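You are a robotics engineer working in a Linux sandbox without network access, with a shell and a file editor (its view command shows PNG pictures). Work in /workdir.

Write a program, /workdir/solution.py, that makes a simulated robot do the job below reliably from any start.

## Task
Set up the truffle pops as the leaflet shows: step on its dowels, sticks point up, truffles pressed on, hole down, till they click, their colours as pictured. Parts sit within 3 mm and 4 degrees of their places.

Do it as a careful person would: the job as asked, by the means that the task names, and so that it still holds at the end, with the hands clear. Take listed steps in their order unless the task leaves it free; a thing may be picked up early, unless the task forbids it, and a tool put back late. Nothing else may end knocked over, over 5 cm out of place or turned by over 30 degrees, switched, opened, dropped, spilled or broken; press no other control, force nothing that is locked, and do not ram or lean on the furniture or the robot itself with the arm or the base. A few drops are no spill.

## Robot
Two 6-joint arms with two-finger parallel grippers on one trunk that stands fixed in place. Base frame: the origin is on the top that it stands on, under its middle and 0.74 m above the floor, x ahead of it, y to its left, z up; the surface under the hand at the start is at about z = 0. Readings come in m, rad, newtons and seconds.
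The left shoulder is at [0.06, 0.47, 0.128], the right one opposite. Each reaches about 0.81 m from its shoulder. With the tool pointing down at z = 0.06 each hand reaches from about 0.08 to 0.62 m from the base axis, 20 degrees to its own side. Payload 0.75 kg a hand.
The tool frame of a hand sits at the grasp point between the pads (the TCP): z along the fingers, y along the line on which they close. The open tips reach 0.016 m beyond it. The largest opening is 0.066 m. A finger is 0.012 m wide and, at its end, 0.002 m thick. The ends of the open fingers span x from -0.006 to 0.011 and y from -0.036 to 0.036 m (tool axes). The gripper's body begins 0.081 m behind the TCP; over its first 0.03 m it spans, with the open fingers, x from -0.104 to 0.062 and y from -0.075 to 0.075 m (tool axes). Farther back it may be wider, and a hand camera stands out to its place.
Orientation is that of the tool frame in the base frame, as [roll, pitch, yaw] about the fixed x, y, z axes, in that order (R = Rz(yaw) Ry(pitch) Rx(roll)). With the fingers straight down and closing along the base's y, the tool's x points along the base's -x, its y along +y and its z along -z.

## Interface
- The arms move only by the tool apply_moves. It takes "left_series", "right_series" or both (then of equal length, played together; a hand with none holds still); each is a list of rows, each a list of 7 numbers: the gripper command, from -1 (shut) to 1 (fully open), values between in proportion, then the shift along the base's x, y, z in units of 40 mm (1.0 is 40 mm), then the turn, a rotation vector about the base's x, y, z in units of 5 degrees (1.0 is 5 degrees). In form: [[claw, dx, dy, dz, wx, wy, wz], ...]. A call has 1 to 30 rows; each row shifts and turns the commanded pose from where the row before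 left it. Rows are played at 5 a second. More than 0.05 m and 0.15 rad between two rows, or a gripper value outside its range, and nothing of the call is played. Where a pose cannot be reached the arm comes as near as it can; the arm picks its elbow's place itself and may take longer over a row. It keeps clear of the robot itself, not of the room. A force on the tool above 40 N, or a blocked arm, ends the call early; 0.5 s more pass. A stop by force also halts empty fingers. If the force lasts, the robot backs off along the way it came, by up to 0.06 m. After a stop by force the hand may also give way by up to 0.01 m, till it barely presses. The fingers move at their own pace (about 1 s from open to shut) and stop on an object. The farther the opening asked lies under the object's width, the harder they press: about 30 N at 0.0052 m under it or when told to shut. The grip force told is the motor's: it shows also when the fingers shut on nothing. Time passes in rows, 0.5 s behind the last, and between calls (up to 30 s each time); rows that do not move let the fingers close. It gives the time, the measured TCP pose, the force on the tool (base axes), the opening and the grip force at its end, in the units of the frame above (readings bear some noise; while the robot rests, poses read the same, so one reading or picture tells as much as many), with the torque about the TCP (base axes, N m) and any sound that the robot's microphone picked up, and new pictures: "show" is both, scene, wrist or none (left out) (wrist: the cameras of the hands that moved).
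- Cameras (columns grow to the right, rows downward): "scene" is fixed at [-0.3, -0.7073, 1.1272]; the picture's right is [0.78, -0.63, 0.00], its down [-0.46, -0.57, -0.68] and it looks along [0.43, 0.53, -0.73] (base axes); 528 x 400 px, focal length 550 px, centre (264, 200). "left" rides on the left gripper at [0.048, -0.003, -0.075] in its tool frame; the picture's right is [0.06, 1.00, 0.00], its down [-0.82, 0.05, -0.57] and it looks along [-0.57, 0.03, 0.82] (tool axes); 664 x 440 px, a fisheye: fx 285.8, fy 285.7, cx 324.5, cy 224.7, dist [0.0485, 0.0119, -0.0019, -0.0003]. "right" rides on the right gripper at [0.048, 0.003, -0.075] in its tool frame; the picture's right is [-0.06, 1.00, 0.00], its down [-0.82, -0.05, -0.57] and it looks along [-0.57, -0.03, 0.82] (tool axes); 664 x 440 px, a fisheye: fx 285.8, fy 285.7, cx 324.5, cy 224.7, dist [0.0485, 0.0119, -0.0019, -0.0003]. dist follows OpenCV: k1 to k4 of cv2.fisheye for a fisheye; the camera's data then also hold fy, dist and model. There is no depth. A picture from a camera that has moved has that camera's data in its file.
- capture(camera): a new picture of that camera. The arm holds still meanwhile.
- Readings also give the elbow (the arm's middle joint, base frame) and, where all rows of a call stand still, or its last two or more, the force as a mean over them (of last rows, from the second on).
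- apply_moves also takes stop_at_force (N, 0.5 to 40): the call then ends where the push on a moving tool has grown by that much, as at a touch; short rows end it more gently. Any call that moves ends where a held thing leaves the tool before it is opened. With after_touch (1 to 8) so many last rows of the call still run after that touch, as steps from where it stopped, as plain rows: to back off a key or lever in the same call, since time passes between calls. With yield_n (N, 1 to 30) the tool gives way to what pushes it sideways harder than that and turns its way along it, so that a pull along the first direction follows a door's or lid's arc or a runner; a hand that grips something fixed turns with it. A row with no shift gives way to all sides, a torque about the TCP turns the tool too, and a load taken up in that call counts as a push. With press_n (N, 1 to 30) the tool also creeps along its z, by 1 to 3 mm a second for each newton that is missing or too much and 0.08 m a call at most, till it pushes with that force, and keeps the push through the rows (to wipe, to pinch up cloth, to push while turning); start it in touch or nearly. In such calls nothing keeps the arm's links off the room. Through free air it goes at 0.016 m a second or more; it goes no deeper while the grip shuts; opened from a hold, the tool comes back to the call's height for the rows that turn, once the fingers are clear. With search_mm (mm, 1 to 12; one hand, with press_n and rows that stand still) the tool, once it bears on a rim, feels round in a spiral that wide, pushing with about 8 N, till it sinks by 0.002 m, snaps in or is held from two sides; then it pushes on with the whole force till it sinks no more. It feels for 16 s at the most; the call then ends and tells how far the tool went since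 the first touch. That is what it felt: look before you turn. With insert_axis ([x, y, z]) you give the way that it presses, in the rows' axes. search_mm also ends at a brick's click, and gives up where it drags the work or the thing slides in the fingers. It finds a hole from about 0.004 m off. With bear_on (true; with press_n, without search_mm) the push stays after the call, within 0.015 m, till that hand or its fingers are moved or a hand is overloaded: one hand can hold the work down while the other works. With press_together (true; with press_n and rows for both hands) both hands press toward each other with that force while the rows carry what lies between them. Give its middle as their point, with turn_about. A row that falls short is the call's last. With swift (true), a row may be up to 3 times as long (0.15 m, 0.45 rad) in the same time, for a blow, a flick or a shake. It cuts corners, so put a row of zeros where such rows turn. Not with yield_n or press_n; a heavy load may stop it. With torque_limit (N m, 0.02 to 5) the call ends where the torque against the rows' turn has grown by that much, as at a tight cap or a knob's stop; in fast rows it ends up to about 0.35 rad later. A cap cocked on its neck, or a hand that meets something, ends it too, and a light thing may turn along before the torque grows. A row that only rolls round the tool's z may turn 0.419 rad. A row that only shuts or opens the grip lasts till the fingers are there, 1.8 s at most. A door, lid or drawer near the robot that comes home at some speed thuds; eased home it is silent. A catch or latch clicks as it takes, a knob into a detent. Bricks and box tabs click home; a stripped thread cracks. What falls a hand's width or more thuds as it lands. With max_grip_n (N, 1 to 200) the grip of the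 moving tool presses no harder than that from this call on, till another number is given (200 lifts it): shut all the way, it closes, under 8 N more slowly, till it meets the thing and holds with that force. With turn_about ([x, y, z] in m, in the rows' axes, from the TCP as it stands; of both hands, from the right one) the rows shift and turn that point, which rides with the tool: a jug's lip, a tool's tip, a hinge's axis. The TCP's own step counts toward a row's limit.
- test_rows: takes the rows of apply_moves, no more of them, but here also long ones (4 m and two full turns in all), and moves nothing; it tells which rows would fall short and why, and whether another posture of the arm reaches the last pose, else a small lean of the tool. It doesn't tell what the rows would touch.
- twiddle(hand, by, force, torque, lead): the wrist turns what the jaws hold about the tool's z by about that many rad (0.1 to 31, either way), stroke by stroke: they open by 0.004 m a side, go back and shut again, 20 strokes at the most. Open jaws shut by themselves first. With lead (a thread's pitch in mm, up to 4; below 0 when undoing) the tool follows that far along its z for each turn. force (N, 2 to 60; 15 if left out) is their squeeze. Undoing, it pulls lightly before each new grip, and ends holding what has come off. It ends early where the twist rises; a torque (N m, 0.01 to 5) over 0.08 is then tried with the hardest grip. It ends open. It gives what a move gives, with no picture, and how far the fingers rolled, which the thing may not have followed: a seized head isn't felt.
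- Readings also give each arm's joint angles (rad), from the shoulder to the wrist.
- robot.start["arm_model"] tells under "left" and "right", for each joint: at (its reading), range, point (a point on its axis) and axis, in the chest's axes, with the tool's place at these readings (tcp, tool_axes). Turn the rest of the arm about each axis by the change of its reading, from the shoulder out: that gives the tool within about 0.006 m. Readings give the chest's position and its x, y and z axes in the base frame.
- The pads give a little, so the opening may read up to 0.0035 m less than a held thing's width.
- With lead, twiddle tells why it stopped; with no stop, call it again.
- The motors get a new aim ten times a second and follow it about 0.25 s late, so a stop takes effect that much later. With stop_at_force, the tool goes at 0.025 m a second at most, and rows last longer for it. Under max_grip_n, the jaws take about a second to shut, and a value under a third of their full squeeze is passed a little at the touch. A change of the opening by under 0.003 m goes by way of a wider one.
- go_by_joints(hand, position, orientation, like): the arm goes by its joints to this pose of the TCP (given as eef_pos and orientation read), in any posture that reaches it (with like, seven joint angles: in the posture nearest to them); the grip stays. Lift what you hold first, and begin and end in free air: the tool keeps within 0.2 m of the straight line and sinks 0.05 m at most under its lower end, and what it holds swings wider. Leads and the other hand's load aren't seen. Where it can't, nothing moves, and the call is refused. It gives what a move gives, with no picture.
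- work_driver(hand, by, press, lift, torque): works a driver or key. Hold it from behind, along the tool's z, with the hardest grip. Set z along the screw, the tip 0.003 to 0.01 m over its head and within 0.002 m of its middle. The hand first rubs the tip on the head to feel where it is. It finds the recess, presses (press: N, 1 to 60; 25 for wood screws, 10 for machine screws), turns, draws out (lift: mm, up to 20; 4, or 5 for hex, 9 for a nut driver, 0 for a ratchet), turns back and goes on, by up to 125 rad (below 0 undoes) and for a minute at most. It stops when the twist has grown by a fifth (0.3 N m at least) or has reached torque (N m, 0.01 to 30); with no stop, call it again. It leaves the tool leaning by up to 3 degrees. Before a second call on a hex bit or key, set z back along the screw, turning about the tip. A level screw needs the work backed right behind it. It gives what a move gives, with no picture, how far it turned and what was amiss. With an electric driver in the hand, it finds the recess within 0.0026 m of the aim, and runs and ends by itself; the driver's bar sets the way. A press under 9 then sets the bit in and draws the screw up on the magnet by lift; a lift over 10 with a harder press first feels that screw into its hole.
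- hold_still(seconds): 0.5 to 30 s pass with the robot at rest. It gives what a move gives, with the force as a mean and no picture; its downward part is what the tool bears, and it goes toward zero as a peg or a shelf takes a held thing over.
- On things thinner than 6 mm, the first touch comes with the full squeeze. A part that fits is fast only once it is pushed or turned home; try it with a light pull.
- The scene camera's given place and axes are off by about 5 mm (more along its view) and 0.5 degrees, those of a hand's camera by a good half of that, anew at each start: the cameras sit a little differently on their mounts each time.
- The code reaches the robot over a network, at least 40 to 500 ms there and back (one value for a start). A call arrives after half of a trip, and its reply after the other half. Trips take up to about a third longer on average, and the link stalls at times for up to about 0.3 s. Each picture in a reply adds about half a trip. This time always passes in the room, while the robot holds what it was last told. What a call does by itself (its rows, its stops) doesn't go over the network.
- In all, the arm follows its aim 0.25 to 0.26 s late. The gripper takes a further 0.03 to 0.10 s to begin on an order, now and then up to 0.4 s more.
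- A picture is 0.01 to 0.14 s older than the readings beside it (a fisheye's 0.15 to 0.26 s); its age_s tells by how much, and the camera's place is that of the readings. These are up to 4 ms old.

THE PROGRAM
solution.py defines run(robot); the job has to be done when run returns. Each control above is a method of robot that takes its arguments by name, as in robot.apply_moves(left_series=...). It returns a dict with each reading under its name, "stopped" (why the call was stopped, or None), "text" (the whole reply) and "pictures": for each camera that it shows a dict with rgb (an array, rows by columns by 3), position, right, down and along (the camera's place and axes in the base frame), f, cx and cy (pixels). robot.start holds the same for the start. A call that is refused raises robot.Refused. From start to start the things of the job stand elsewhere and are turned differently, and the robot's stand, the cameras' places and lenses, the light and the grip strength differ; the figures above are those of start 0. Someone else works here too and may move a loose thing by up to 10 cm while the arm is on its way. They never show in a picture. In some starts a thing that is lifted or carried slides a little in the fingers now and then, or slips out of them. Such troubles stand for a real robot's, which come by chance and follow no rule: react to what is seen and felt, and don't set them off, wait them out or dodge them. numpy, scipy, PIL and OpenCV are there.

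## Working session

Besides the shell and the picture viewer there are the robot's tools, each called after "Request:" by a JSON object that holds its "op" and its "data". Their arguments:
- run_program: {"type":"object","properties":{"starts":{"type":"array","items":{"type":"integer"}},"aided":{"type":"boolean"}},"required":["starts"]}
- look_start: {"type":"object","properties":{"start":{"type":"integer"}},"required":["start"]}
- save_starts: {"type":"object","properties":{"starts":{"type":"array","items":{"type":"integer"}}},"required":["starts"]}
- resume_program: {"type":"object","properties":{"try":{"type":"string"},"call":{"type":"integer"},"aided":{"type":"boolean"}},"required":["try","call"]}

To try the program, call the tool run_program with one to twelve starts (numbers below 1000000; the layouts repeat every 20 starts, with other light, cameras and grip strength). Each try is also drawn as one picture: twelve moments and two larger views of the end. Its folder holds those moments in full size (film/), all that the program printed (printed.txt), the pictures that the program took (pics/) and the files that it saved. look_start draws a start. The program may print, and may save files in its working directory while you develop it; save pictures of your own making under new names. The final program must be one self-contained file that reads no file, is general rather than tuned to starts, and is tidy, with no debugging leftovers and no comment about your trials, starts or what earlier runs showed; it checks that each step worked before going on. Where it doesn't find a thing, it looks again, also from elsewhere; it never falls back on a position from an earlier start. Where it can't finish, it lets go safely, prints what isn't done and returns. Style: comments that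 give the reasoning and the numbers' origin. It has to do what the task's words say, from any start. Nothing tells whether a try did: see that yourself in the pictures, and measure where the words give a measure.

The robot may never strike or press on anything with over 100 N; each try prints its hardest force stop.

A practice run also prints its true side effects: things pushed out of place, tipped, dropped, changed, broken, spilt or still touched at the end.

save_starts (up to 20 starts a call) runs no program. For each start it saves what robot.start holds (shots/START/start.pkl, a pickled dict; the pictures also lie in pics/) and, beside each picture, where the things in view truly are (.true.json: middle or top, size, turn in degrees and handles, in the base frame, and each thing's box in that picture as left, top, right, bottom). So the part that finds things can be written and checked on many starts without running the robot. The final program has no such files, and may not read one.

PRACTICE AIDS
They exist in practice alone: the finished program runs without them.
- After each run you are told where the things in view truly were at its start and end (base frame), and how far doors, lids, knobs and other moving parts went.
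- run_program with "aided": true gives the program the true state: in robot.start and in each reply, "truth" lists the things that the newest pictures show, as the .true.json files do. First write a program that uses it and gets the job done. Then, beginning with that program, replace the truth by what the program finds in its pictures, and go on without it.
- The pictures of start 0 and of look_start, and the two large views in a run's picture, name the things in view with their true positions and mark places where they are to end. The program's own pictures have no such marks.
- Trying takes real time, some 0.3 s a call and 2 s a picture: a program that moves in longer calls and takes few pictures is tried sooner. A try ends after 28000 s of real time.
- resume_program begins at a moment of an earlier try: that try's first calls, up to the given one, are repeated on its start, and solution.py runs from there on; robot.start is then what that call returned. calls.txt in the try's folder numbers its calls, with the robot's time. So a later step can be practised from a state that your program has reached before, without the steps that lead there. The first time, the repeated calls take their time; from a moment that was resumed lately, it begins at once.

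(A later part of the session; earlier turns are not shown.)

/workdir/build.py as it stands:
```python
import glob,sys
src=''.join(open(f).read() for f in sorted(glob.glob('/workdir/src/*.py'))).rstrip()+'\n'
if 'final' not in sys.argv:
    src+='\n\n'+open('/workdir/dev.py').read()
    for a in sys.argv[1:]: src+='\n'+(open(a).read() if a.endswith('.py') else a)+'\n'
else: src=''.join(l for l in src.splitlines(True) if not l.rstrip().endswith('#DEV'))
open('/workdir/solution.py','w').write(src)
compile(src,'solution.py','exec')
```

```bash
        arm.load.flavour = truffle.flavour
        self.lift(arm, 0.01)
        return arm

    def find_hole(self, arm):
        """Show the held truffle to the other hand's camera: its underside, then its flanks.

        The hands meet midway between the shoulders, above the finished pops. If the hole
        doesn't show, a finger covers it. Gives whether it was seen.
        """
        other, side, load = self.other(arm), arm.side, arm.load
        meeting, axes = np.array([0.32, 0.05 * side, 0.26]), tool_axes(side * 90 * DEG, 55 * DEG)
        outlook = pose(meeting + [0, -0.165 * side, -0.035] - axes @ other.mount[:3, 3], axes)
        self.park(other)
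        other.set_grip(WIDEST)
        for azimuth, lean, spin in ((85, 70, 0), (15, 60, 75), (15, 60, -75)):
            shown = pose(meeting, tool_axes(-side * azimuth * DEG, lean * DEG)) @ spun(spin * DEG)
            if spin == 0:
                self.travel(arm, shown, look=True)
                self.travel(other, outlook, look=True)
            else:
                arm.go(shown, look=True)
                other.look()
            self.check_load(arm)
            for eye in (other, arm):
                ball = Ball(eye.view, (inv(eye.camera) @ arm.tool @ load.frame)[:3, 3], 30)
                hole = ball.hole(eye.view) if ball.cover > 0.4 else None
                say('   hole', eye.hand, spin, round(ball.cover, 2), getattr(ball, 'darkness', None), tl(arm)); note('hole', eye.view, middle=(arm.tool @ load.frame)[:3, 3])  #DEV
                if hole is not None:
                    hole = (inv(arm.tool) @ eye.camera)[:3, :3] @ hole
                    say('   hole off', (turn_of(turn_between(-load.frame[:3, 2], hole)) / DEG).round(1), 'tilt', round(angle(arm.tool[:3, :3] @ hole, -UP) / DEG))  #DEV
                    load.frame[:3, :3] = axes_along(-hole)
                    return True
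        load.frame[:3, :3] = axes_along(Y * np.copysign(1, load.frame[1, 2]))
        return False

    def plan_rest(self, arm, place):
        """A flat free spot for a held truffle, handy for the arm that is to take it from there."""
        hole, obstacles = -arm.load.frame[:3, 2], self.obstacles()
        taker = arm
        if angle(hole, self.downward(hole)) < 20 * DEG:
            taker = max(self.arms, key=lambda arm: max(
                self.turn_for_pop(arm, place, Load.hold("truffle", lean))[0] for lean in (12, 28)))
        spots = SPOTS[self.flat] + UP * 0.015
        room = KDTree(obstacles[:, :2]).query(spots[:, :2])[0]
        awkward = np.abs(norm(spots - taker.chain.shoulder, axis=1) - 0.4) + 0.3 * np.abs(spots[:, 1])
        order = [i for i in np.argsort(awkward - 3 * np.minimum(room, 0.09)) if room[i] > 0.045]
        for share, spot in itertools.product((1.0, 0.7, 0.3), spots[order]):
            hold = pose(arm.load.frame[:3, 3], axes_along(-self.downward(hole, share)))
            merit, spin = self.best_turn(arm, pose(spot), hold, Load.OPENING["truffle"], obstacles)
            if merit > 0:
                return pose(spot) @ spin @ inv(hold) @ arm.load.frame
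        raise Setback("there is no room to lay the truffle down")

    def lay_down(self, arm, place):
        """Lay a held truffle down with its hole as low as can be, to be gripped anew."""
        rest, load = self.plan_rest(arm, place), arm.load
        say('LAY', mm(rest[:3, 3]), 'tilt', round(angle(rest[:3, 2], UP) / DEG))  #DEV
        self.park(self.other(arm))
        self.travel(arm, raised(rest, 0.05) @ inv(load.frame), look=True)
        self.check_load(arm)
        arm.go(raised(rest, 0.015) @ inv(load.frame), pace=0.012)
        arm.go(raised(rest, -0.003) @ inv(load.frame), pace=0.004, free=False)
        lying = arm.tool @ load.frame
        say('   laid', mm(lying[:3, 3]), arm.force, tl(arm))  #DEV
        self.truffles.append(Truffle(lying[:3, 3], load.flavour, -lying[:3, 2]))
        self.truffles[-1].misses = -1  # it is the one to go on with
        self.let_go(arm)
        say('   lies', tr('truffle', lying[:3, 3]))  #DEV

    def press(self, arm, place, spin):
        """Set the held truffle on the point of a stick and press it till it clicks."""
        def seat(offset=(0, 0, 0)):
            return self.pop(place) @ pose(offset) @ spin

        self.hover(arm, seat, 0.06)
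        point, clicks = self.point_of(arm, place), arm.clicks
        arm.go(raised(seat(point), 0.03) @ inv(arm.load.frame), pace=0.012)
        self.thread(arm, lambda: seat(point), TRUFFLE_RADIUS)
        # It clicks under a light push once it is square on the stick; if it isn't, rock it.
        for beyond, rock in ((0.003, 0), (0.006, 0), (0.004, 6), (0.004, -6), (0.004, 12), (0.004, -12), (0.009, 0)):
            if arm.clicks > clicks:
                break
            hold = arm.load.frame.copy()
            hold[:3, :3] = turn(Y * rock * DEG) @ hold[:3, :3]
            arm.go(raised(seat(), -beyond) @ inv(hold), pace=0.003, look=True, free=False)
            self.height_over(arm, seat, 0)
        if arm.clicks == clicks:
            raise Setback("the truffle doesn't click")
        self.topped.add(place)
        self.let_go(arm)
        self.belief.touched("stand")
        self.watch(arm, "stand")
        say('   POP', place, tr('truffle', self.pop(place)[:3, 3]))  #DEV

    def top_stick(self):
        place = max(self.due(self.topped), key=lambda place: self.pop(place)[1, 3])
        arm = self.carrier("truffle") or self.take_truffle(place)
        spin = self.turn_for_pop(arm, place, arm.load.frame)[1] if self.find_hole(arm) else None
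        if spin is None or arm.load.flavour != self.flavours[place]:
            self.lay_down(arm, place)
        else:
            self.press(arm, place, spin)

    # -- from start to end ------------------------------------------------------

    def recover(self):
        """After a setback: get the hands clear and look afresh at what is still needed."""
        for arm in self.arms:
            arm.ease()
            if arm.load and not arm.load.fills(arm.opening):
                arm.load = None
            if arm.load is None and arm.grip < -0.9:
                arm.set_grip(arm.opening + 0.014)
            if arm.tool[2, 3] < 0.19:
                arm.go(raised(arm.tool, 0.03), pace=0.005, free=False)
                arm.go(self.lifted(arm, arm.tool, 0.21), pace=0.02)
        if self.surveyed:
            self.locate("stand")
            if not self.step_on and not self.carrier("step"):
                self.locate("step")
            elif self.filled["holder"]:
                self.locate("holder")
        self.upset = False

    def advance(self):
        if self.upset:
            self.recover()
        elif not self.surveyed:
            self.survey()
            self.surveyed = True
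            say('SURVEY', self.flavours, self.panel, len(self.truffles), self.flat.sum(), tr('stand', self.blocks['stand'][:3, 3]))  #DEV
        elif not self.step_on:
            self.fit_step()
        elif self.due(self.filled["stand"]):
            self.plant_stick()
        elif self.due(self.topped):
            self.top_stick()
        else:
            for arm in self.arms:
                self.park(arm)
            self.checked = True


def run(robot):
    robot = begin(robot)  #DEV
    job, setbacks = Job(robot), 0
    job = resumed(job)  #DEV
    for _ in range(90):
        if ckpt(job): break  #DEV
        try:
            job.advance()
        except Setback as setback:
            print(f"Setback: {setback}.")
            say('SETBACK', setback)  #DEV
            job.upset, setbacks = True, setbacks + 1
        if job.checked or setbacks > 5:
            break
    say('END', job.checked, job.filled, job.topped, 'cpu', time.process_time())  #DEV
E
python3 - <<'E'
from sub import *
sub('src/50_arm.py','''        self.chain = belief.chains[hand]
''','''        self.chain, self.side = belief.chains[hand], 1 if hand == "left" else -1
''')
span('dev.py','class P_(','','''def tl(arm):
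    l = arm.load; return tr(l.kind, carry(arm.tool @ l.frame, UP * {'step': -.015, 'stick': .05, 'truffle': 0}[l.kind]))
RESUME = None; STOP = lambda job: False
class P_(pickle.Pickler):
    def persistent_id(s, o):
        if isinstance(o, DevRobot): return 'robot'
        if isinstance(o, type) and globals().get(o.__name__) is o and o.__module__ == Arm.__module__: return 'c' + o.__name__
class U_(pickle.Unpickler):
    def persistent_load(s, i): return DR if i == 'robot' else None if i == 'none' else globals()[i[1:]]
View.__getstate__ = lambda s: {k: s.__dict__[k] for k in ('focal', 'centre', 'dist', 'size', 'frame')}
def ckpt(job):
    os.makedirs('ck', exist_ok=True)
    with open(f'ck/{DR.n}.pkl', 'wb') as f: P_(f).dump((job, DR.n))
    return STOP(job)
def begin(robot):
    global DR
    DR = DevRobot(robot)
    if RESUME: Job.__init__ = lambda s, r: None
    return DR
def resumed(job):
    if RESUME: job, DR.n = U_(open('/workdir/runs/' + RESUME, 'rb')).load()
    return job
''')
sub('dev.py',"frame=view.frame, **kw)","frame=view.frame, cast=view.cast, lens=view.lens, **kw)")
sub('dev.py',"s.id = p.get('id')","s.id = p.get('id'); s.lens = {k: v for k, v in p.items() if k != 'rgb'}")
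span('nv.py','def load(p):','def draw','''class U_(pickle.Unpickler):
    def persistent_load(s, i): return None if i in('robot','none') else G[i[1:]]
import ld;G=ld.__dict__;G['say']=print;G['mm']=mm=lambda v:(np.asarray(v)*1000).round(1);G['note']=G['tr']=G['tl']=lambda *a,**k:None
def load(p):return U_(open('runs/'+p,'rb')).load()[0]
''')
E
cat > plan.py <<'E'
from nv import *
import time
G['say']=lambda *a:M.append(a[1]) if a[0]=='   merit' else None
for s in map(int,sys.argv[1:]) if sys.argv[1:] else range(20):
    class R:start=pickle.load(open(f'shots/{s}/start.pkl','rb'))
    j=Job(R);T=things(s);M=[];t0=time.process_time();o=[]
    for t in T:
        c=np.array(t['centre'])
        for n in('stand','step'):
            if n in t['name']:j.blocks[n]=pose([*c[:2],TOP_Z[n]])@spun(t['yaw']*DEG)
        if 'truffle' in t['name']:j.truffles.append(Truffle(c,t['name'].split()[0]))
    j.blocks['holder']=pose([*np.mean([t['centre'][:2] for t in T if 'stick' in t['name']],0),.044])@spun(np.pi/2)
    j.panel=np.array([max(j.blocks['holder'][0,3]+.2,max(t.middle[0] for t in j.truffles)+.05,j.blocks['step'][0,3]+.07),-.1,.058])
    j.flat=(SPOTS[:,1]>-.08)&(SPOTS[:,0]>.2)
    try:
        a,sp,h=j.plan_step();o.append(f'step {a.hand[0]}{angle(h[:3,2],-UP)/DEG:.0f}({M[-1]:.0f})')
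    except Setback as e:o.append(str(e))
    del j.blocks['step'];j.step_on=True
    try:
        while j.due(j.filled['stand']) and len(o)<20:
            a,(n,i),w,p=j.plan_stick();j.filled[n].discard(i);j.filled['stand'].add(p);o.append(f'{a.hand[0]}{n[0]}{i}>{p}/{angle(w[:3,2],-UP)/DEG:.0f}({M[-1]:.0f})')
    except Setback as e:o.append(str(e))
    o.append('\n     ');j.filled={'holder':set(),'stand':set(range(8))}
    while j.due(j.topped):
        p=max(j.due(j.topped),key=lambda p:j.pop(p)[1,3]);t=max(j.truffles,key=lambda t:t.middle[1],default=Truffle(np.array([.45,-.2,.029]),''))
        try:
          for k in range(3):
            a,w=j.plan_truffle(j.arms,t,p);j.truffles=[u for u in j.truffles if u is not t];a.load=Load('truffle',inv(w));m=j.turn_for_pop(a,p,inv(w))[0]
            o.append(f'{a.hand[0]}>{p}/{np.arctan2(-w[2,0],-w[2,2])/DEG:.0f}({M[-1]:.0f},{m*1000:.0f})')
            if m>-1:break
            t=Truffle(j.plan_rest(a,p)[:3,3],'')
        except Setback as e:o.append(str(e)+str(t.middle));j.truffles=[u for u in j.truffles if u is not t]
        j.topped.add(p)
    print(s,f'{time.process_time()-t0:.0f}s',*o,flush=True)
E
OMP_NUM_THREADS=1 timeout 560 python3 plan.py
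```

```text
0 6s step l0(17) lh0>3/5(29) lh1>2/5(29) lh6>1/5(29) lh7>0/5(30) lh5>7/5(30) lh4>6/5(31) lh2>5/5(29) lh3>4/5(30) 
      l>0/5(30,15) l>1/12(26,12) r>2/12(29,14) r>3/5(30,15) r>4/5(-5,-inf) l>4/5(31,15) r>5/5(-4,-inf) l>5/20(23,10) r>6/5(-5,-inf) l>6/20(22,10) r>7/5(18,3)
1 5s step l0(22) lh7>3/15(26) lh6>2/5(30) lh5>1/5(30) lh4>0/5(30) lh3>7/15(27) lh2>6/5(29) lh1>5/5(30) lh0>4/5(29) 
      r>0/20(24,12) r>1/12(29,14) r>2/5(30,15) r>3/5(30,15) r>4/5(28,13) r>5/20(22,13) r>6/20(27,13) r>7/20(27,13)
2 5s step l0(24) lh0>0/5(29) lh1>1/5(29) lh6>2/5(29) lh7>3/5(30) lh5>4/5(30) lh4>5/5(30) lh2>6/5(29) lh3>7/5(30) 
      l>3/5(30,15) r>2/20(26,12) r>1/12(29,15) r>0/5(30,15) r>7/5(-5,-inf) l>7/5(28,12) r>6/-10(-6,-inf) l>6/20(22,8) r>5/20(21,8) r>4/20(24,10)
3 6s step l0(21) lh0>3/5(29) lh1>2/5(29) lh6>1/5(29) lh7>0/5(31) lh5>7/25(26) lh4>6/5(31) lh2>5/5(29) lh3>4/5(31) 
      l>0/12(29,15) r>1/20(24,10) r>2/12(28,13) r>3/5(30,15) r>4/5(-5,-inf) l>4/5(31,15) r>5/5(-5,-inf) l>5/12(22,7) r>6/12(-6,-inf) l>6/5(21,6) r>7/12(-6,-inf) l>7/12(20,6)
4 5s step l10(20) lh7>3/25(24) lh6>2/5(29) lh5>1/5(30) lh4>0/5(31) lh3>7/15(27) lh2>6/5(30) lh1>5/5(30) lh0>4/5(29) 
      l>0/5(28,15) r>1/12(29,14) r>2/5(31,15) r>3/5(29,15) r>4/20(26,13) r>5/20(24,12) r>6/20(26,12) r>7/20(26,12)
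5 5s step l20(17) lh7>0/25(24) lh6>1/15(28) lh5>2/5(30) lh4>3/5(31) lh3>4/15(28) lh2>5/5(30) lh1>6/5(30) lh0>7/5(29) 
      r>3/5(29,15) r>2/5(29,14) r>1/5(29,13) r>0/5(29,13) r>7/5(28,12) r>6/5(21,5) r>5/5(21,5) r>4/5(21,5)
6 5s step r0(24) lh7>0/15(26) lh6>1/5(30) lh5>2/5(30) lh4>3/5(30) lh3>4/15(24) lh2>5/5(30) lh1>6/5(30) lh0>7/5(30) 
      r>3/12(28,14) r>2/5(31,15) r>1/5(31,15) r>0/5(30,15) r>7/20(24,12) r>6/20(23,11) r>5/20(24,11) r>4/20(24,10)
7 6s step r0(23) rh0>0/35(15) rs0>1/5(30) rs1>0/5(30) rs0>1/5(30) rs1>0/5(30) rs0>1/5(30) rs1>0/5(30) rs0>1/5(30) rs1>0/5(30) rs0>1/5(30) rs1>0/5(30) rs0>1/5(30) rs1>0/5(30) rs0>1/5(30) rs1>0/5(30) rs0>1/5(30) rs1>0/5(30) rs0>1/5(30) rs1>0/5(30) 
      r>3/12(29,14) r>2/5(28,15) r>1/5(31,15) r>0/5(30,15) r>7/5(27,12) r>6/20(24,10) r>5/20(24,10) r>4/20(23,10)
8 6s step l0(20) lh0>0/5(29) lh1>1/5(30) lh6>2/5(29) lh5>3/5(30) lh4>4/5(30) lh7>5/5(30) lh3>6/5(29) lh2>7/5(30) 
      l>3/5(30,15) l>2/5(30,15) l>1/12(28,15) r>0/12(29,15) r>7/5(-5,-inf) l>7/5(28,12) r>6/5(-5,-inf) l>6/20(22,8) r>5/5(-5,-inf) l>5/20(22,8) r>4/28(14,3)
9 7s no hand can bring the step to the stand lh0>0/5(29) lh1>1/5(29) lh6>2/5(29) lh7>3/5(31) lh5>4/5(30) lh4>5/5(30) lh2>6/5(29) lh3>7/5(30) 
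      l>0/5(30,15) r>1/20(26,13) r>2/12(28,13) r>3/5(29,14) r>4/5(-5,-inf) l>4/5(30,15) r>5/5(-5,-inf) l>5/12(24,9) r>6/5(-5,-inf) l>6/12(24,9) r>7/12(18,3)
10 5s step l20(16) lh7>3/15(28) lh6>2/5(30) lh5>1/5(30) lh4>0/5(31) lh3>7/15(20) lh2>6/15(24) lh1>5/5(27) lh0>4/5(30) 
      l>0/5(31,15) r>1/5(29,14) r>2/5(29,14) r>3/5(28,12) r>4/5(30,15) r>5/20(22,10) r>6/20(24,10) r>7/20(24,10)
11 8s step l0(22) lh7>3/15(26) lh6>2/5(30) lh5>1/5(30) lh4>0/5(30) lh0>7/5(29) lh1>6/5(28) lh2>5/5(28) lh3>4/5(29) 
      l>0/12(26,15) l>1/20(27,13) r>2/20(26,12) r>3/12(30,15) r>4/5(-5,-inf) l>4/28(24,12) r>5/28(23,12) r>6/20(26,12) r>7/20(26,12)
12 5s step r0(22) lh7>0/15(27) lh6>1/5(30) lh5>2/5(30) lh4>3/5(30) lh3>4/15(24) lh2>5/5(29) lh1>6/5(30) lh0>7/5(31) 
      r>3/20(24,11) r>2/12(29,15) r>1/5(31,15) r>0/5(31,15) r>7/20(24,12) r>6/20(23,11) r>5/20(25,11) r>4/20(25,11)
13 5s step r30(14) lh0>0/5(26) lh1>1/5(29) lh6>2/5(29) lh7>3/5(30) lh5>4/5(29) lh4>5/5(30) lh3>6/5(28) lh2>7/5(28) 
      r>3/12(27,13) r>2/12(28,14) r>1/5(30,14) r>0/5(29,14) r>7/5(-5,-inf) l>7/12(28,13) r>6/12(16,1) r>5/12(18,4) r>4/5(20,5)
14 4s step r30(4) lh7>3/35(19) lh6>2/25(26) lh5>1/15(29) lh4>0/5(31) lh3>7/25(26) lh2>6/15(28) lh1>5/5(30) lh0>4/5(29) 
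      l>0/28(26,13) r>1/12(29,15) r>2/5(31,15) r>3/5(31,15) r>4/12(26,12) r>5/20(24,12) r>6/20(26,12) r>7/20(26,12)
15 5s step l0(14) lh0>0/5(30) lh1>1/5(29) lh6>2/5(29) lh7>3/5(30) lh5>4/5(30) lh4>5/5(31) lh2>6/5(29) lh3>7/5(31) 
      l>3/12(28,15) r>2/20(26,13) r>1/12(29,14) r>0/5(28,13) r>7/12(27,13) r>6/20(26,13) r>5/20(27,13) r>4/20(26,13)
16 4s step l30(2) lh0>3/5(29) lh1>2/5(29) lh6>1/5(29) lh7>0/5(30) lh5>7/5(29) lh4>6/5(30) lh2>5/5(28) lh3>4/5(30) 
      l>0/5(30,15) l>1/20(27,13) r>2/5(-5,-inf) l>2/5(31,15) r>3/28(14,4) r>4/28(20,9) r>5/28(22,12) r>6/20(26,12) r>7/20(26,12)
17 4s step l0(20) lh0>3/5(29) lh1>2/5(29) lh6>1/5(29) lh7>0/5(30) lh5>7/5(30) lh4>6/5(30) lh3>5/5(29) lh2>4/5(28) 
      l>0/20(27,14) l>1/5(30,15) r>2/28(25,13) r>3/20(27,13) r>4/5(-5,-inf) l>4/12(27,12) r>5/28(23,12) r>6/20(26,13) r>7/20(26,13)
18 4s step r20(14) lh7>3/25(23) lh6>2/15(28) lh5>1/5(30) lh4>0/5(30) lh3>7/25(24) lh2>6/15(28) lh1>5/5(30) lh0>4/5(30) 
      r>0/12(28,14) r>1/5(30,15) r>2/5(30,15) r>3/5(30,14) r>4/5(29,14) r>5/20(27,13) r>6/20(27,13) r>7/20(26,13)
19 5s step r10(20) lh7>3/25(22) lh6>2/15(26) lh5>1/15(28) lh4>0/5(31) lh3>7/15(28) lh2>6/5(30) lh1>5/5(30) lh0>4/5(30) 
      r>0/12(29,14) r>1/5(31,15) r>2/5(30,15) r>3/5(29,15) r>4/12(24,10) r>5/20(24,11) r>6/20(24,10) r>7/20(24,10)
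```

```bash
cd /workdir && wc -l src/*.py dev.py build.py plan.py && cat src/10_geom.py src/20_chain.py
```

```text
  102 src/10_geom.py
   52 src/20_chain.py
  236 src/30_view.py
  257 src/40_shapes.py
  232 src/50_arm.py
   84 src/60_room.py
  272 src/70_bench.py
  124 src/80_handling.py
  384 src/90_job.py
   63 dev.py
    8 build.py
   34 plan.py
 1848 total
import itertools

import cv2
import numpy as np
from scipy import ndimage
from scipy.spatial import KDTree
from scipy.spatial.transform import Rotation

# ---------------------------------------------------------------------------
# Geometry. Lengths are in m and poses are 4 x 4 matrices.
# ---------------------------------------------------------------------------

DEG = np.pi / 180
X, Y, UP = np.eye(3)
inv, norm = np.linalg.inv, np.linalg.norm


def unit(v):
    return v / (norm(v, axis=-1, keepdims=True) + 1e-12)


def turn(vector):
    """Rotation matrix of a rotation vector."""
    return cv2.Rodrigues(np.asarray(vector, float))[0]


def turn_of(matrix):
    """Rotation vector of a rotation matrix."""
    return Rotation.from_matrix(matrix).as_rotvec()


def turn_between(a, b):
    """The least rotation that takes direction a to direction b."""
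    return turn(unit(np.cross(a, b)) * angle(a, b))


def angle(a, b):
    return np.arctan2(norm(np.cross(a, b), axis=-1), np.sum(a * b, axis=-1))


def pose(point=(0, 0, 0), axes=None):
    result = np.eye(4)
    result[:3, 3] = point
    if axes is not None:
        result[:3, :3] = axes
    return result


def nudge(six):
    """The pose made of a shift and a rotation vector."""
    return pose(six[:3], turn(six[3:]))


def nudge_of(frame):
    return np.r_[frame[:3, 3], turn_of(frame[:3, :3])]


def carry(frame, points):
    return np.asarray(points) @ frame[:3, :3].T + frame[:3, 3]


def raised(frame, height):
    return pose(UP * height) @ frame


def at_height(frame, z):
    return raised(frame, z - frame[2, 3])


def heading(vector):
    return np.arctan2(vector[1], vector[0])


def level(azimuth):
    return np.array([np.cos(azimuth), np.sin(azimuth), 0.0])


def tool_axes(azimuth, lean):
    """Fingers down, then swung by `lean` toward `azimuth`; they close along a level line."""
    return turn(UP * azimuth) @ turn(Y * (np.pi - lean))


def axes_along(z):
    """Axes with this z; their x stands square on Y where it can."""
    x = unit(np.cross(Y if abs(z[1]) < 0.9 else UP, z))
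    return np.c_[x, np.cross(z, x), z]


def spun(by):
    return pose(axes=turn(UP * by))


def grid(*ranges):
    """All combinations of 2 n + 1 values each within +-half, for (half, n) pairs."""
    axes = np.meshgrid(*(np.linspace(-half, half, 2 * n + 1) for half, n in ranges), indexing="ij")
    return np.stack(axes, axis=-1).reshape(-1, len(ranges))


def circle(count):
    angles = np.arange(count) * 2 * np.pi / count
    return np.c_[np.cos(angles), np.sin(angles)]


# ---------------------------------------------------------------------------
# An arm's joints
# ---------------------------------------------------------------------------


class Chain:
    """Waist, shoulder, elbow and a three-joint wrist, with the lengths of the arm model."""

    FLANGE = turn(Y * np.pi / 2)  # the fingers point along the last link

    def __init__(self, model, chest):
        points = np.array(model["point"]) + chest
        self.shoulder = points[1]
        self.upper, self.fore = norm(points[3] - points[1]), norm(points[5] - points[3])
        self.hand = norm(np.add(model["tcp"], chest) - points[5])

    def forward(self, joints):
        """The tool's pose, and its shift and turn for each rad of each joint."""
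        axes, point, hinges, places = np.eye(3), self.shoulder, [], []
        links = (0, self.upper, self.fore, 0, 0, self.hand)
        for value, hinge, link in zip(joints, (UP, Y, Y, X, Y, X), links):
            hinges.append(axes @ hinge)
            places.append(point)
            axes = axes @ turn(hinge * value)
            point = point + axes[:, 0] * link
        jacobian = np.c_[np.cross(hinges, point - np.array(places)), hinges].T
        return pose(point, axes @ self.FLANGE), jacobian

    def to_wrist(self, tool):
        return tool[:3, 3] - self.hand * tool[:3, 2] - self.shoulder

    def joints(self, tool):
        """The joint angles for a pose, elbow up and wrist bent downward."""
        wrist = self.to_wrist(tool)
        cosine = (wrist @ wrist - self.upper ** 2 - self.fore ** 2) / (2 * self.upper * self.fore)
        waist, elbow = heading(wrist), np.arccos(np.clip(cosine, -1, 1))
        lift = -np.arctan2(wrist[2], norm(wrist[:2]))
        lift -= np.arctan2(self.fore * np.sin(elbow), self.upper + self.fore * np.cos(elbow))
        rest = (turn(UP * waist) @ turn(Y * (lift + elbow))).T @ tool[:3, :3] @ self.FLANGE.T
        return np.array([waist, lift, elbow, np.arctan2(rest[1, 0], -rest[2, 0]),
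                         np.arccos(np.clip(rest[0, 0], -1, 1)), np.arctan2(rest[0, 1], rest[0, 2])])

    def spare(self, tool):
        """How far a pose lies inside the arm's range, in m; a joint's rad counts as 0.1 m.

        A straight elbow or wrist is left out too: there a tiny shift needs a big joint move.
        """
        _, _, elbow, roll, bend, spin = self.joints(tool)
        stretch = self.upper + self.fore - 0.012 - norm(self.to_wrist(tool))
        return min(stretch, 0.1 * min(2.6 - elbow, 1.7 - abs(roll), bend - 0.3, 2.12 - bend, 2.9 - abs(spin)))
```

```bash
cd /workdir && cat src/30_view.py
```

```text
# ---------------------------------------------------------------------------
# Pictures
# ---------------------------------------------------------------------------


def sample(image, pixels):
    """Bilinear values of an image at (column, row) places."""
    if image.ndim == 3:
        return np.stack([sample(image[..., i], pixels) for i in range(3)], axis=-1)
    pixels = np.asarray(pixels)
    return ndimage.map_coordinates(image, [pixels[..., 1], pixels[..., 0]], order=1, mode="nearest")


class View:
    """One picture with its lens, and the edges and holes found in it."""

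    def __init__(self, picture, cast=None):
        self.focal = np.array([picture["f"], picture.get("fy", picture["f"])])
        self.centre = np.array([picture["cx"], picture["cy"]])
        self.dist = picture.get("dist")
        axes = np.c_[picture["right"], picture["down"], picture["along"]]
        self.frame = pose(picture["position"], turn(turn_of(axes)))
        self.raw = np.asarray(picture["rgb"])
        self.size = np.array(self.raw.shape[1::-1])
        self.cast, self.white = self._balance(cast)
        self.rgb = self.raw.astype(np.float32) / np.exp(self.cast)
        self.soft = cv2.GaussianBlur(self.rgb, (0, 0), 1.1)
        self.light = self.soft.mean(axis=2)
        red, green, blue = np.moveaxis(self.soft, 2, 0)
        # Colour differences are nil on board, tray, counter and their shadows. Being linear in
        # the pixel values, they keep an edge in place however blurred the picture is.
        self.shade = {"blue": (green + blue) / 2 - red, "wood": red - blue, "tan": green - blue,
                      "warm": red - (green + blue) / 2, "dark": -self.light}
        self._found = {}

    def _balance(self, cast):
        """The colour cast, unless known, and the level of white: board, counter and wall are grey."""
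        pixels = cv2.blur(self.raw.astype(np.float32), (5, 5))[::4, ::4].reshape(-1, 3) + 1
        pixels = pixels[(pixels.min(axis=1) > 50) & (pixels.max(axis=1) < 250)]
        tint = np.log(pixels / pixels[:, 1:2])
        if cast is None:
            cast = np.zeros(3, np.float32)
            for spread in (0.25, 0.08, 0.08, 0.08):
                grey = np.abs(tint - cast).max(axis=1) < spread
                cast = np.median(tint[grey], axis=0) if grey.any() else cast
        grey = np.abs(tint - cast).max(axis=1) < 0.08
        return cast, np.percentile(pixels[grey if grey.sum() > 500 else slice(None), 1], 85)

    def _bent(self, theta):
        return 1 + sum(k * theta ** (2 * i + 2) for i, k in enumerate(self.dist))

    def project(self, points):
        """Pixels of points that are given in the camera's frame."""
        points = np.asarray(points, float)
        if self.dist is None:
            return points[..., :2] / np.maximum(points[..., 2:], 1e-6) * self.focal + self.centre
        theta = np.arctan2(norm(points[..., :2], axis=-1), points[..., 2])[..., None]
        theta = np.minimum(theta, 1.5)
        return unit(points[..., :2]) * theta * self._bent(theta) * self.focal + self.centre

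    def rays(self, pixels):
        """Unit rays of pixels, in the camera's frame."""
        flat = (np.asarray(pixels, float) - self.centre) / self.focal
        radius = norm(flat, axis=-1, keepdims=True)
        theta = np.arctan(radius)
        if self.dist is not None:
            for _ in range(8):
                theta = radius / self._bent(theta)
        return np.concatenate([unit(flat) * np.sin(theta), np.cos(theta)], axis=-1)

    def pixels(self, points):
        """Pixels of points that are given in the base frame."""
        return self.project(carry(inv(self.frame), points))

    def shows(self, pixels, margin=3):
        inside = np.all((pixels >= margin) & (pixels < self.size - margin), axis=-1)
        return inside & (norm(pixels - self.centre, axis=-1) < 325 - margin)  # the fisheye's rim

    def tint(self, kind):
        """A colour difference as a share of the brightness."""
        if ("tint", kind) not in self._found:
            self._found["tint", kind] = self.shade[kind] / (self.light + 10)
        return self._found["tint", kind]

    def grey(self, pixels):
        """Whether these pixels show something pale and colourless, such as the board."""
        colour = np.max([np.abs(sample(self.tint(kind), pixels)) for kind in ("warm", "tan")], axis=0)
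        return self.shows(pixels) & (colour < 0.07) & (sample(self.light, pixels) > 0.3 * self.white)

    def roughness(self):
        """How fast the brightness changes, as a share of white for each pixel."""
        return np.hypot(*np.gradient(self.light)) / self.white

    def edges(self, kind):
        """Subpixel outline points of one kind of thing: their rays, and the way to its inside."""
        if kind not in self._found:
            slope = np.dstack([cv2.Sobel(self.shade[kind], -1, 1, 0),
                               cv2.Sobel(self.shade[kind], -1, 0, 1)]) / 8
            steep = np.hypot(slope[..., 0], slope[..., 1])
            rows, columns = np.nonzero(steep > (4.0 if kind == "dark" else 1.8))  # over the grain
            places, inward = np.c_[columns, rows].astype(float), unit(slope[rows, columns])
            before, here, after = (sample(steep, places + k * inward) for k in (-1, 0, 1))
            crest = (here > before) & (here >= after) & self.shows(places, 5)
            shift = 0.5 * (before - after) / np.minimum(before - 2 * here + after, -1e-6)
            places, inward = (places + inward * shift[:, None])[crest], inward[crest]
            inner, outer = places + 3 * inward, places - 4 * inward
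            if kind == "dark":
                keep = sample(self.light, inner) < 0.4 * self.white
            else:
                # An edge against something black is a finger's outline, not the thing's.
                keep = sample(self.light, outer) > 0.25 * self.white
                keep &= sample(self.tint(kind), inner) > 0.12
                outside = sample(self.tint(kind), outer)
                keep &= np.abs(outside) < 0.09 if kind == "blue" else outside < 0.16
            rays = self.rays(places[keep])
            self._found[kind] = rays, unit(self.rays((places + inward)[keep]) - rays)
        return self._found[kind]

    def holes(self):
        """Rays to the dark spots that have blue all round them."""
        if "holes" not in self._found:
            green = cv2.GaussianBlur(self.rgb[..., 1], (0, 0), 0.7)
            depth = 1 - green / (cv2.morphologyEx(green, cv2.MORPH_CLOSE, np.ones((45, 45))) + 1)
            _, _, boxes, middles = cv2.connectedComponentsWithStats((depth > 0.4).astype(np.uint8))
            spots = []
            for (left, top, width, height, area), middle in zip(boxes[1:], middles[1:]):
                half = np.array([width, height]) / 2
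                ring = middle + circle(16) * (half + 4)
                if area < 4 or half.max() > 25 or not self.shows(ring, 1).all():
                    continue
                if sample(self.tint("blue"), ring).min() < 0.1 or sample(depth, ring).max() > 0.3:
                    continue
                if sample(self.tint("blue"), middle + circle(16) * half).min() < -0.05:
                    continue  # the shaded side of a dowel
                rows, columns = np.mgrid[top - 3:top + height + 3, left - 3:left + width + 3]
                grid = np.c_[columns.ravel(), rows.ravel()]
                darkness = 1 - sample(green, grid) / np.median(sample(green, ring))
                weight = np.clip(darkness - 0.15, 1e-6, 0.25)
                spots.append(weight @ grid / weight.sum())
            self._found["holes"] = self.rays(np.reshape(spots, (-1, 2)))
        return self._found["holes"]


class Fit:
    """The pose of a shape before a camera, refined from a guess against edges and holes.

    `shape(eye)` gives the outline as seen from `eye` in the shape's own frame: a dict from kind
    of edge to line segments, and the middles of its holes. `spread` is the guess's covariance.
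    """

    EDGE_WEIGHT = 0.5   # per pixel: neighbouring edge points err alike, so each counts little
    HOLE_WEIGHT = 2.5

    def __init__(self, view, shape, guess, spread, reach):
        self.view, self.guess = view, guess
        prior = inv(spread)
        self.change = np.zeros(6)
        gates = [reach]
        while gates[-1] > 1.5:
            gates.append(max(1.5, gates[-1] * 0.65))
        for gate in gates + [1.5]:
            misses, weight = self._match(shape, gate)
            for _ in range(2):
                miss = misses(self.change)
                slope = np.stack([misses(self.change + d) - miss for d in np.eye(6) * 1e-6], 1) * 1e6
                trust = (weight * 1.5 / gate) ** 2 / (1 + (miss / (0.4 * gate)) ** 2)
                stiffness = prior + slope.T @ (slope * trust[:, None])
                self.change -= np.linalg.solve(stiffness, prior @ self.change + slope.T @ (trust * miss))
        self.pose = guess @ nudge(self.change)
        self.spread = inv(stiffness)
        self.surprise = float(np.sqrt(self.change @ prior @ self.change))

    def _match(self, shape, gate):
        """Pair what is seen with the shape's nearest parts, up to `gate` pixels away."""
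        focal = self.view.focal[0]
        frame = self.guess @ nudge(self.change)
        outlines, holes = shape(inv(frame)[:3, 3])
        lines = []
        for kind, segments in outlines.items():
            rays, inward = self.view.edges(kind)
            start, end = np.moveaxis(unit(carry(frame, segments)), 1, 0)
            normals = unit(np.cross(start, end))
            alongside = (rays @ np.cross(normals, start).T > 0.006) & (rays @ np.cross(end, normals).T > 0.006)
            gap = np.where(alongside & (inward @ normals.T > 0.9), np.abs(rays @ normals.T) * focal, np.inf)
            near = gap.min(axis=1) < gate
            lines.append((rays[near], segments, gap.argmin(axis=1)[near]))
        spots = self.view.holes() if len(holes) else np.zeros((0, 3))
        holes = np.reshape(holes, (-1, 3))[:len(spots) and None]
        if len(spots):
            gap = norm(unit(carry(frame, holes))[:, None] - spots, axis=2) * focal
            nearest = gap.argmin(axis=1)
            near = (gap.min(axis=1) < gate + 1) & (gap.argmin(axis=0)[nearest] == np.arange(len(holes)))
            holes, spots = holes[near], spots[nearest[near]]
        self.support = np.concatenate([np.bincount(which, minlength=len(s)) for _, s, which in lines])
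        self.edge_count, self.hole_count = int(self.support.sum()), len(holes)

        def misses(change):
            moved = self.guess @ nudge(change)
            parts = []
            for rays, segments, which in lines:
                ends = carry(moved, segments)
                parts.append(np.sum(rays * unit(np.cross(ends[:, 0], ends[:, 1]))[which], axis=1))
            return np.concatenate(parts + [(unit(carry(moved, holes)) - spots).ravel()]) * focal

        return misses, np.repeat([self.EDGE_WEIGHT, self.HOLE_WEIGHT], [self.edge_count, 3 * len(holes)])


def facing(segments, eye, inside):
    """Order each segment's ends so that the point `inside` lies on its normal's side."""
    segments = np.array(segments, float)
    wrong = np.cross(segments[:, 0] - eye, segments[:, 1] - eye) @ (inside - eye) < 0
    segments[wrong] = segments[wrong, ::-1]
    return segments


def block_outline(size, eye, top=(0, 0, 0)):
    """The edges of a block between a face that is seen and one that isn't."""
    bounds = np.array([[-0.5, -0.5, -1], [0.5, 0.5, 0]]) * size + top
    seen = [eye < bounds[0], eye > bounds[1]]
    segments = []
    for axis, side_b, side_c in itertools.product(range(3), (0, 1), (0, 1)):
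        b, c = (axis + 1) % 3, (axis + 2) % 3
        if seen[side_b][b] != seen[side_c][c]:
            ends = bounds.copy()
            ends[:, b], ends[:, c] = bounds[side_b, b], bounds[side_c, c]
            segments.append(ends)
    return facing(segments or [bounds], eye, bounds.mean(axis=0))


def rod_outline(start, end, radius, eye):
    """The two long edges of a round rod."""
    ends = np.array([start, end])
    side = radius * unit(np.cross(ends[1] - ends[0], eye - ends[0]))
    return facing([ends + side, ends - side], eye, ends.mean(axis=0))
```

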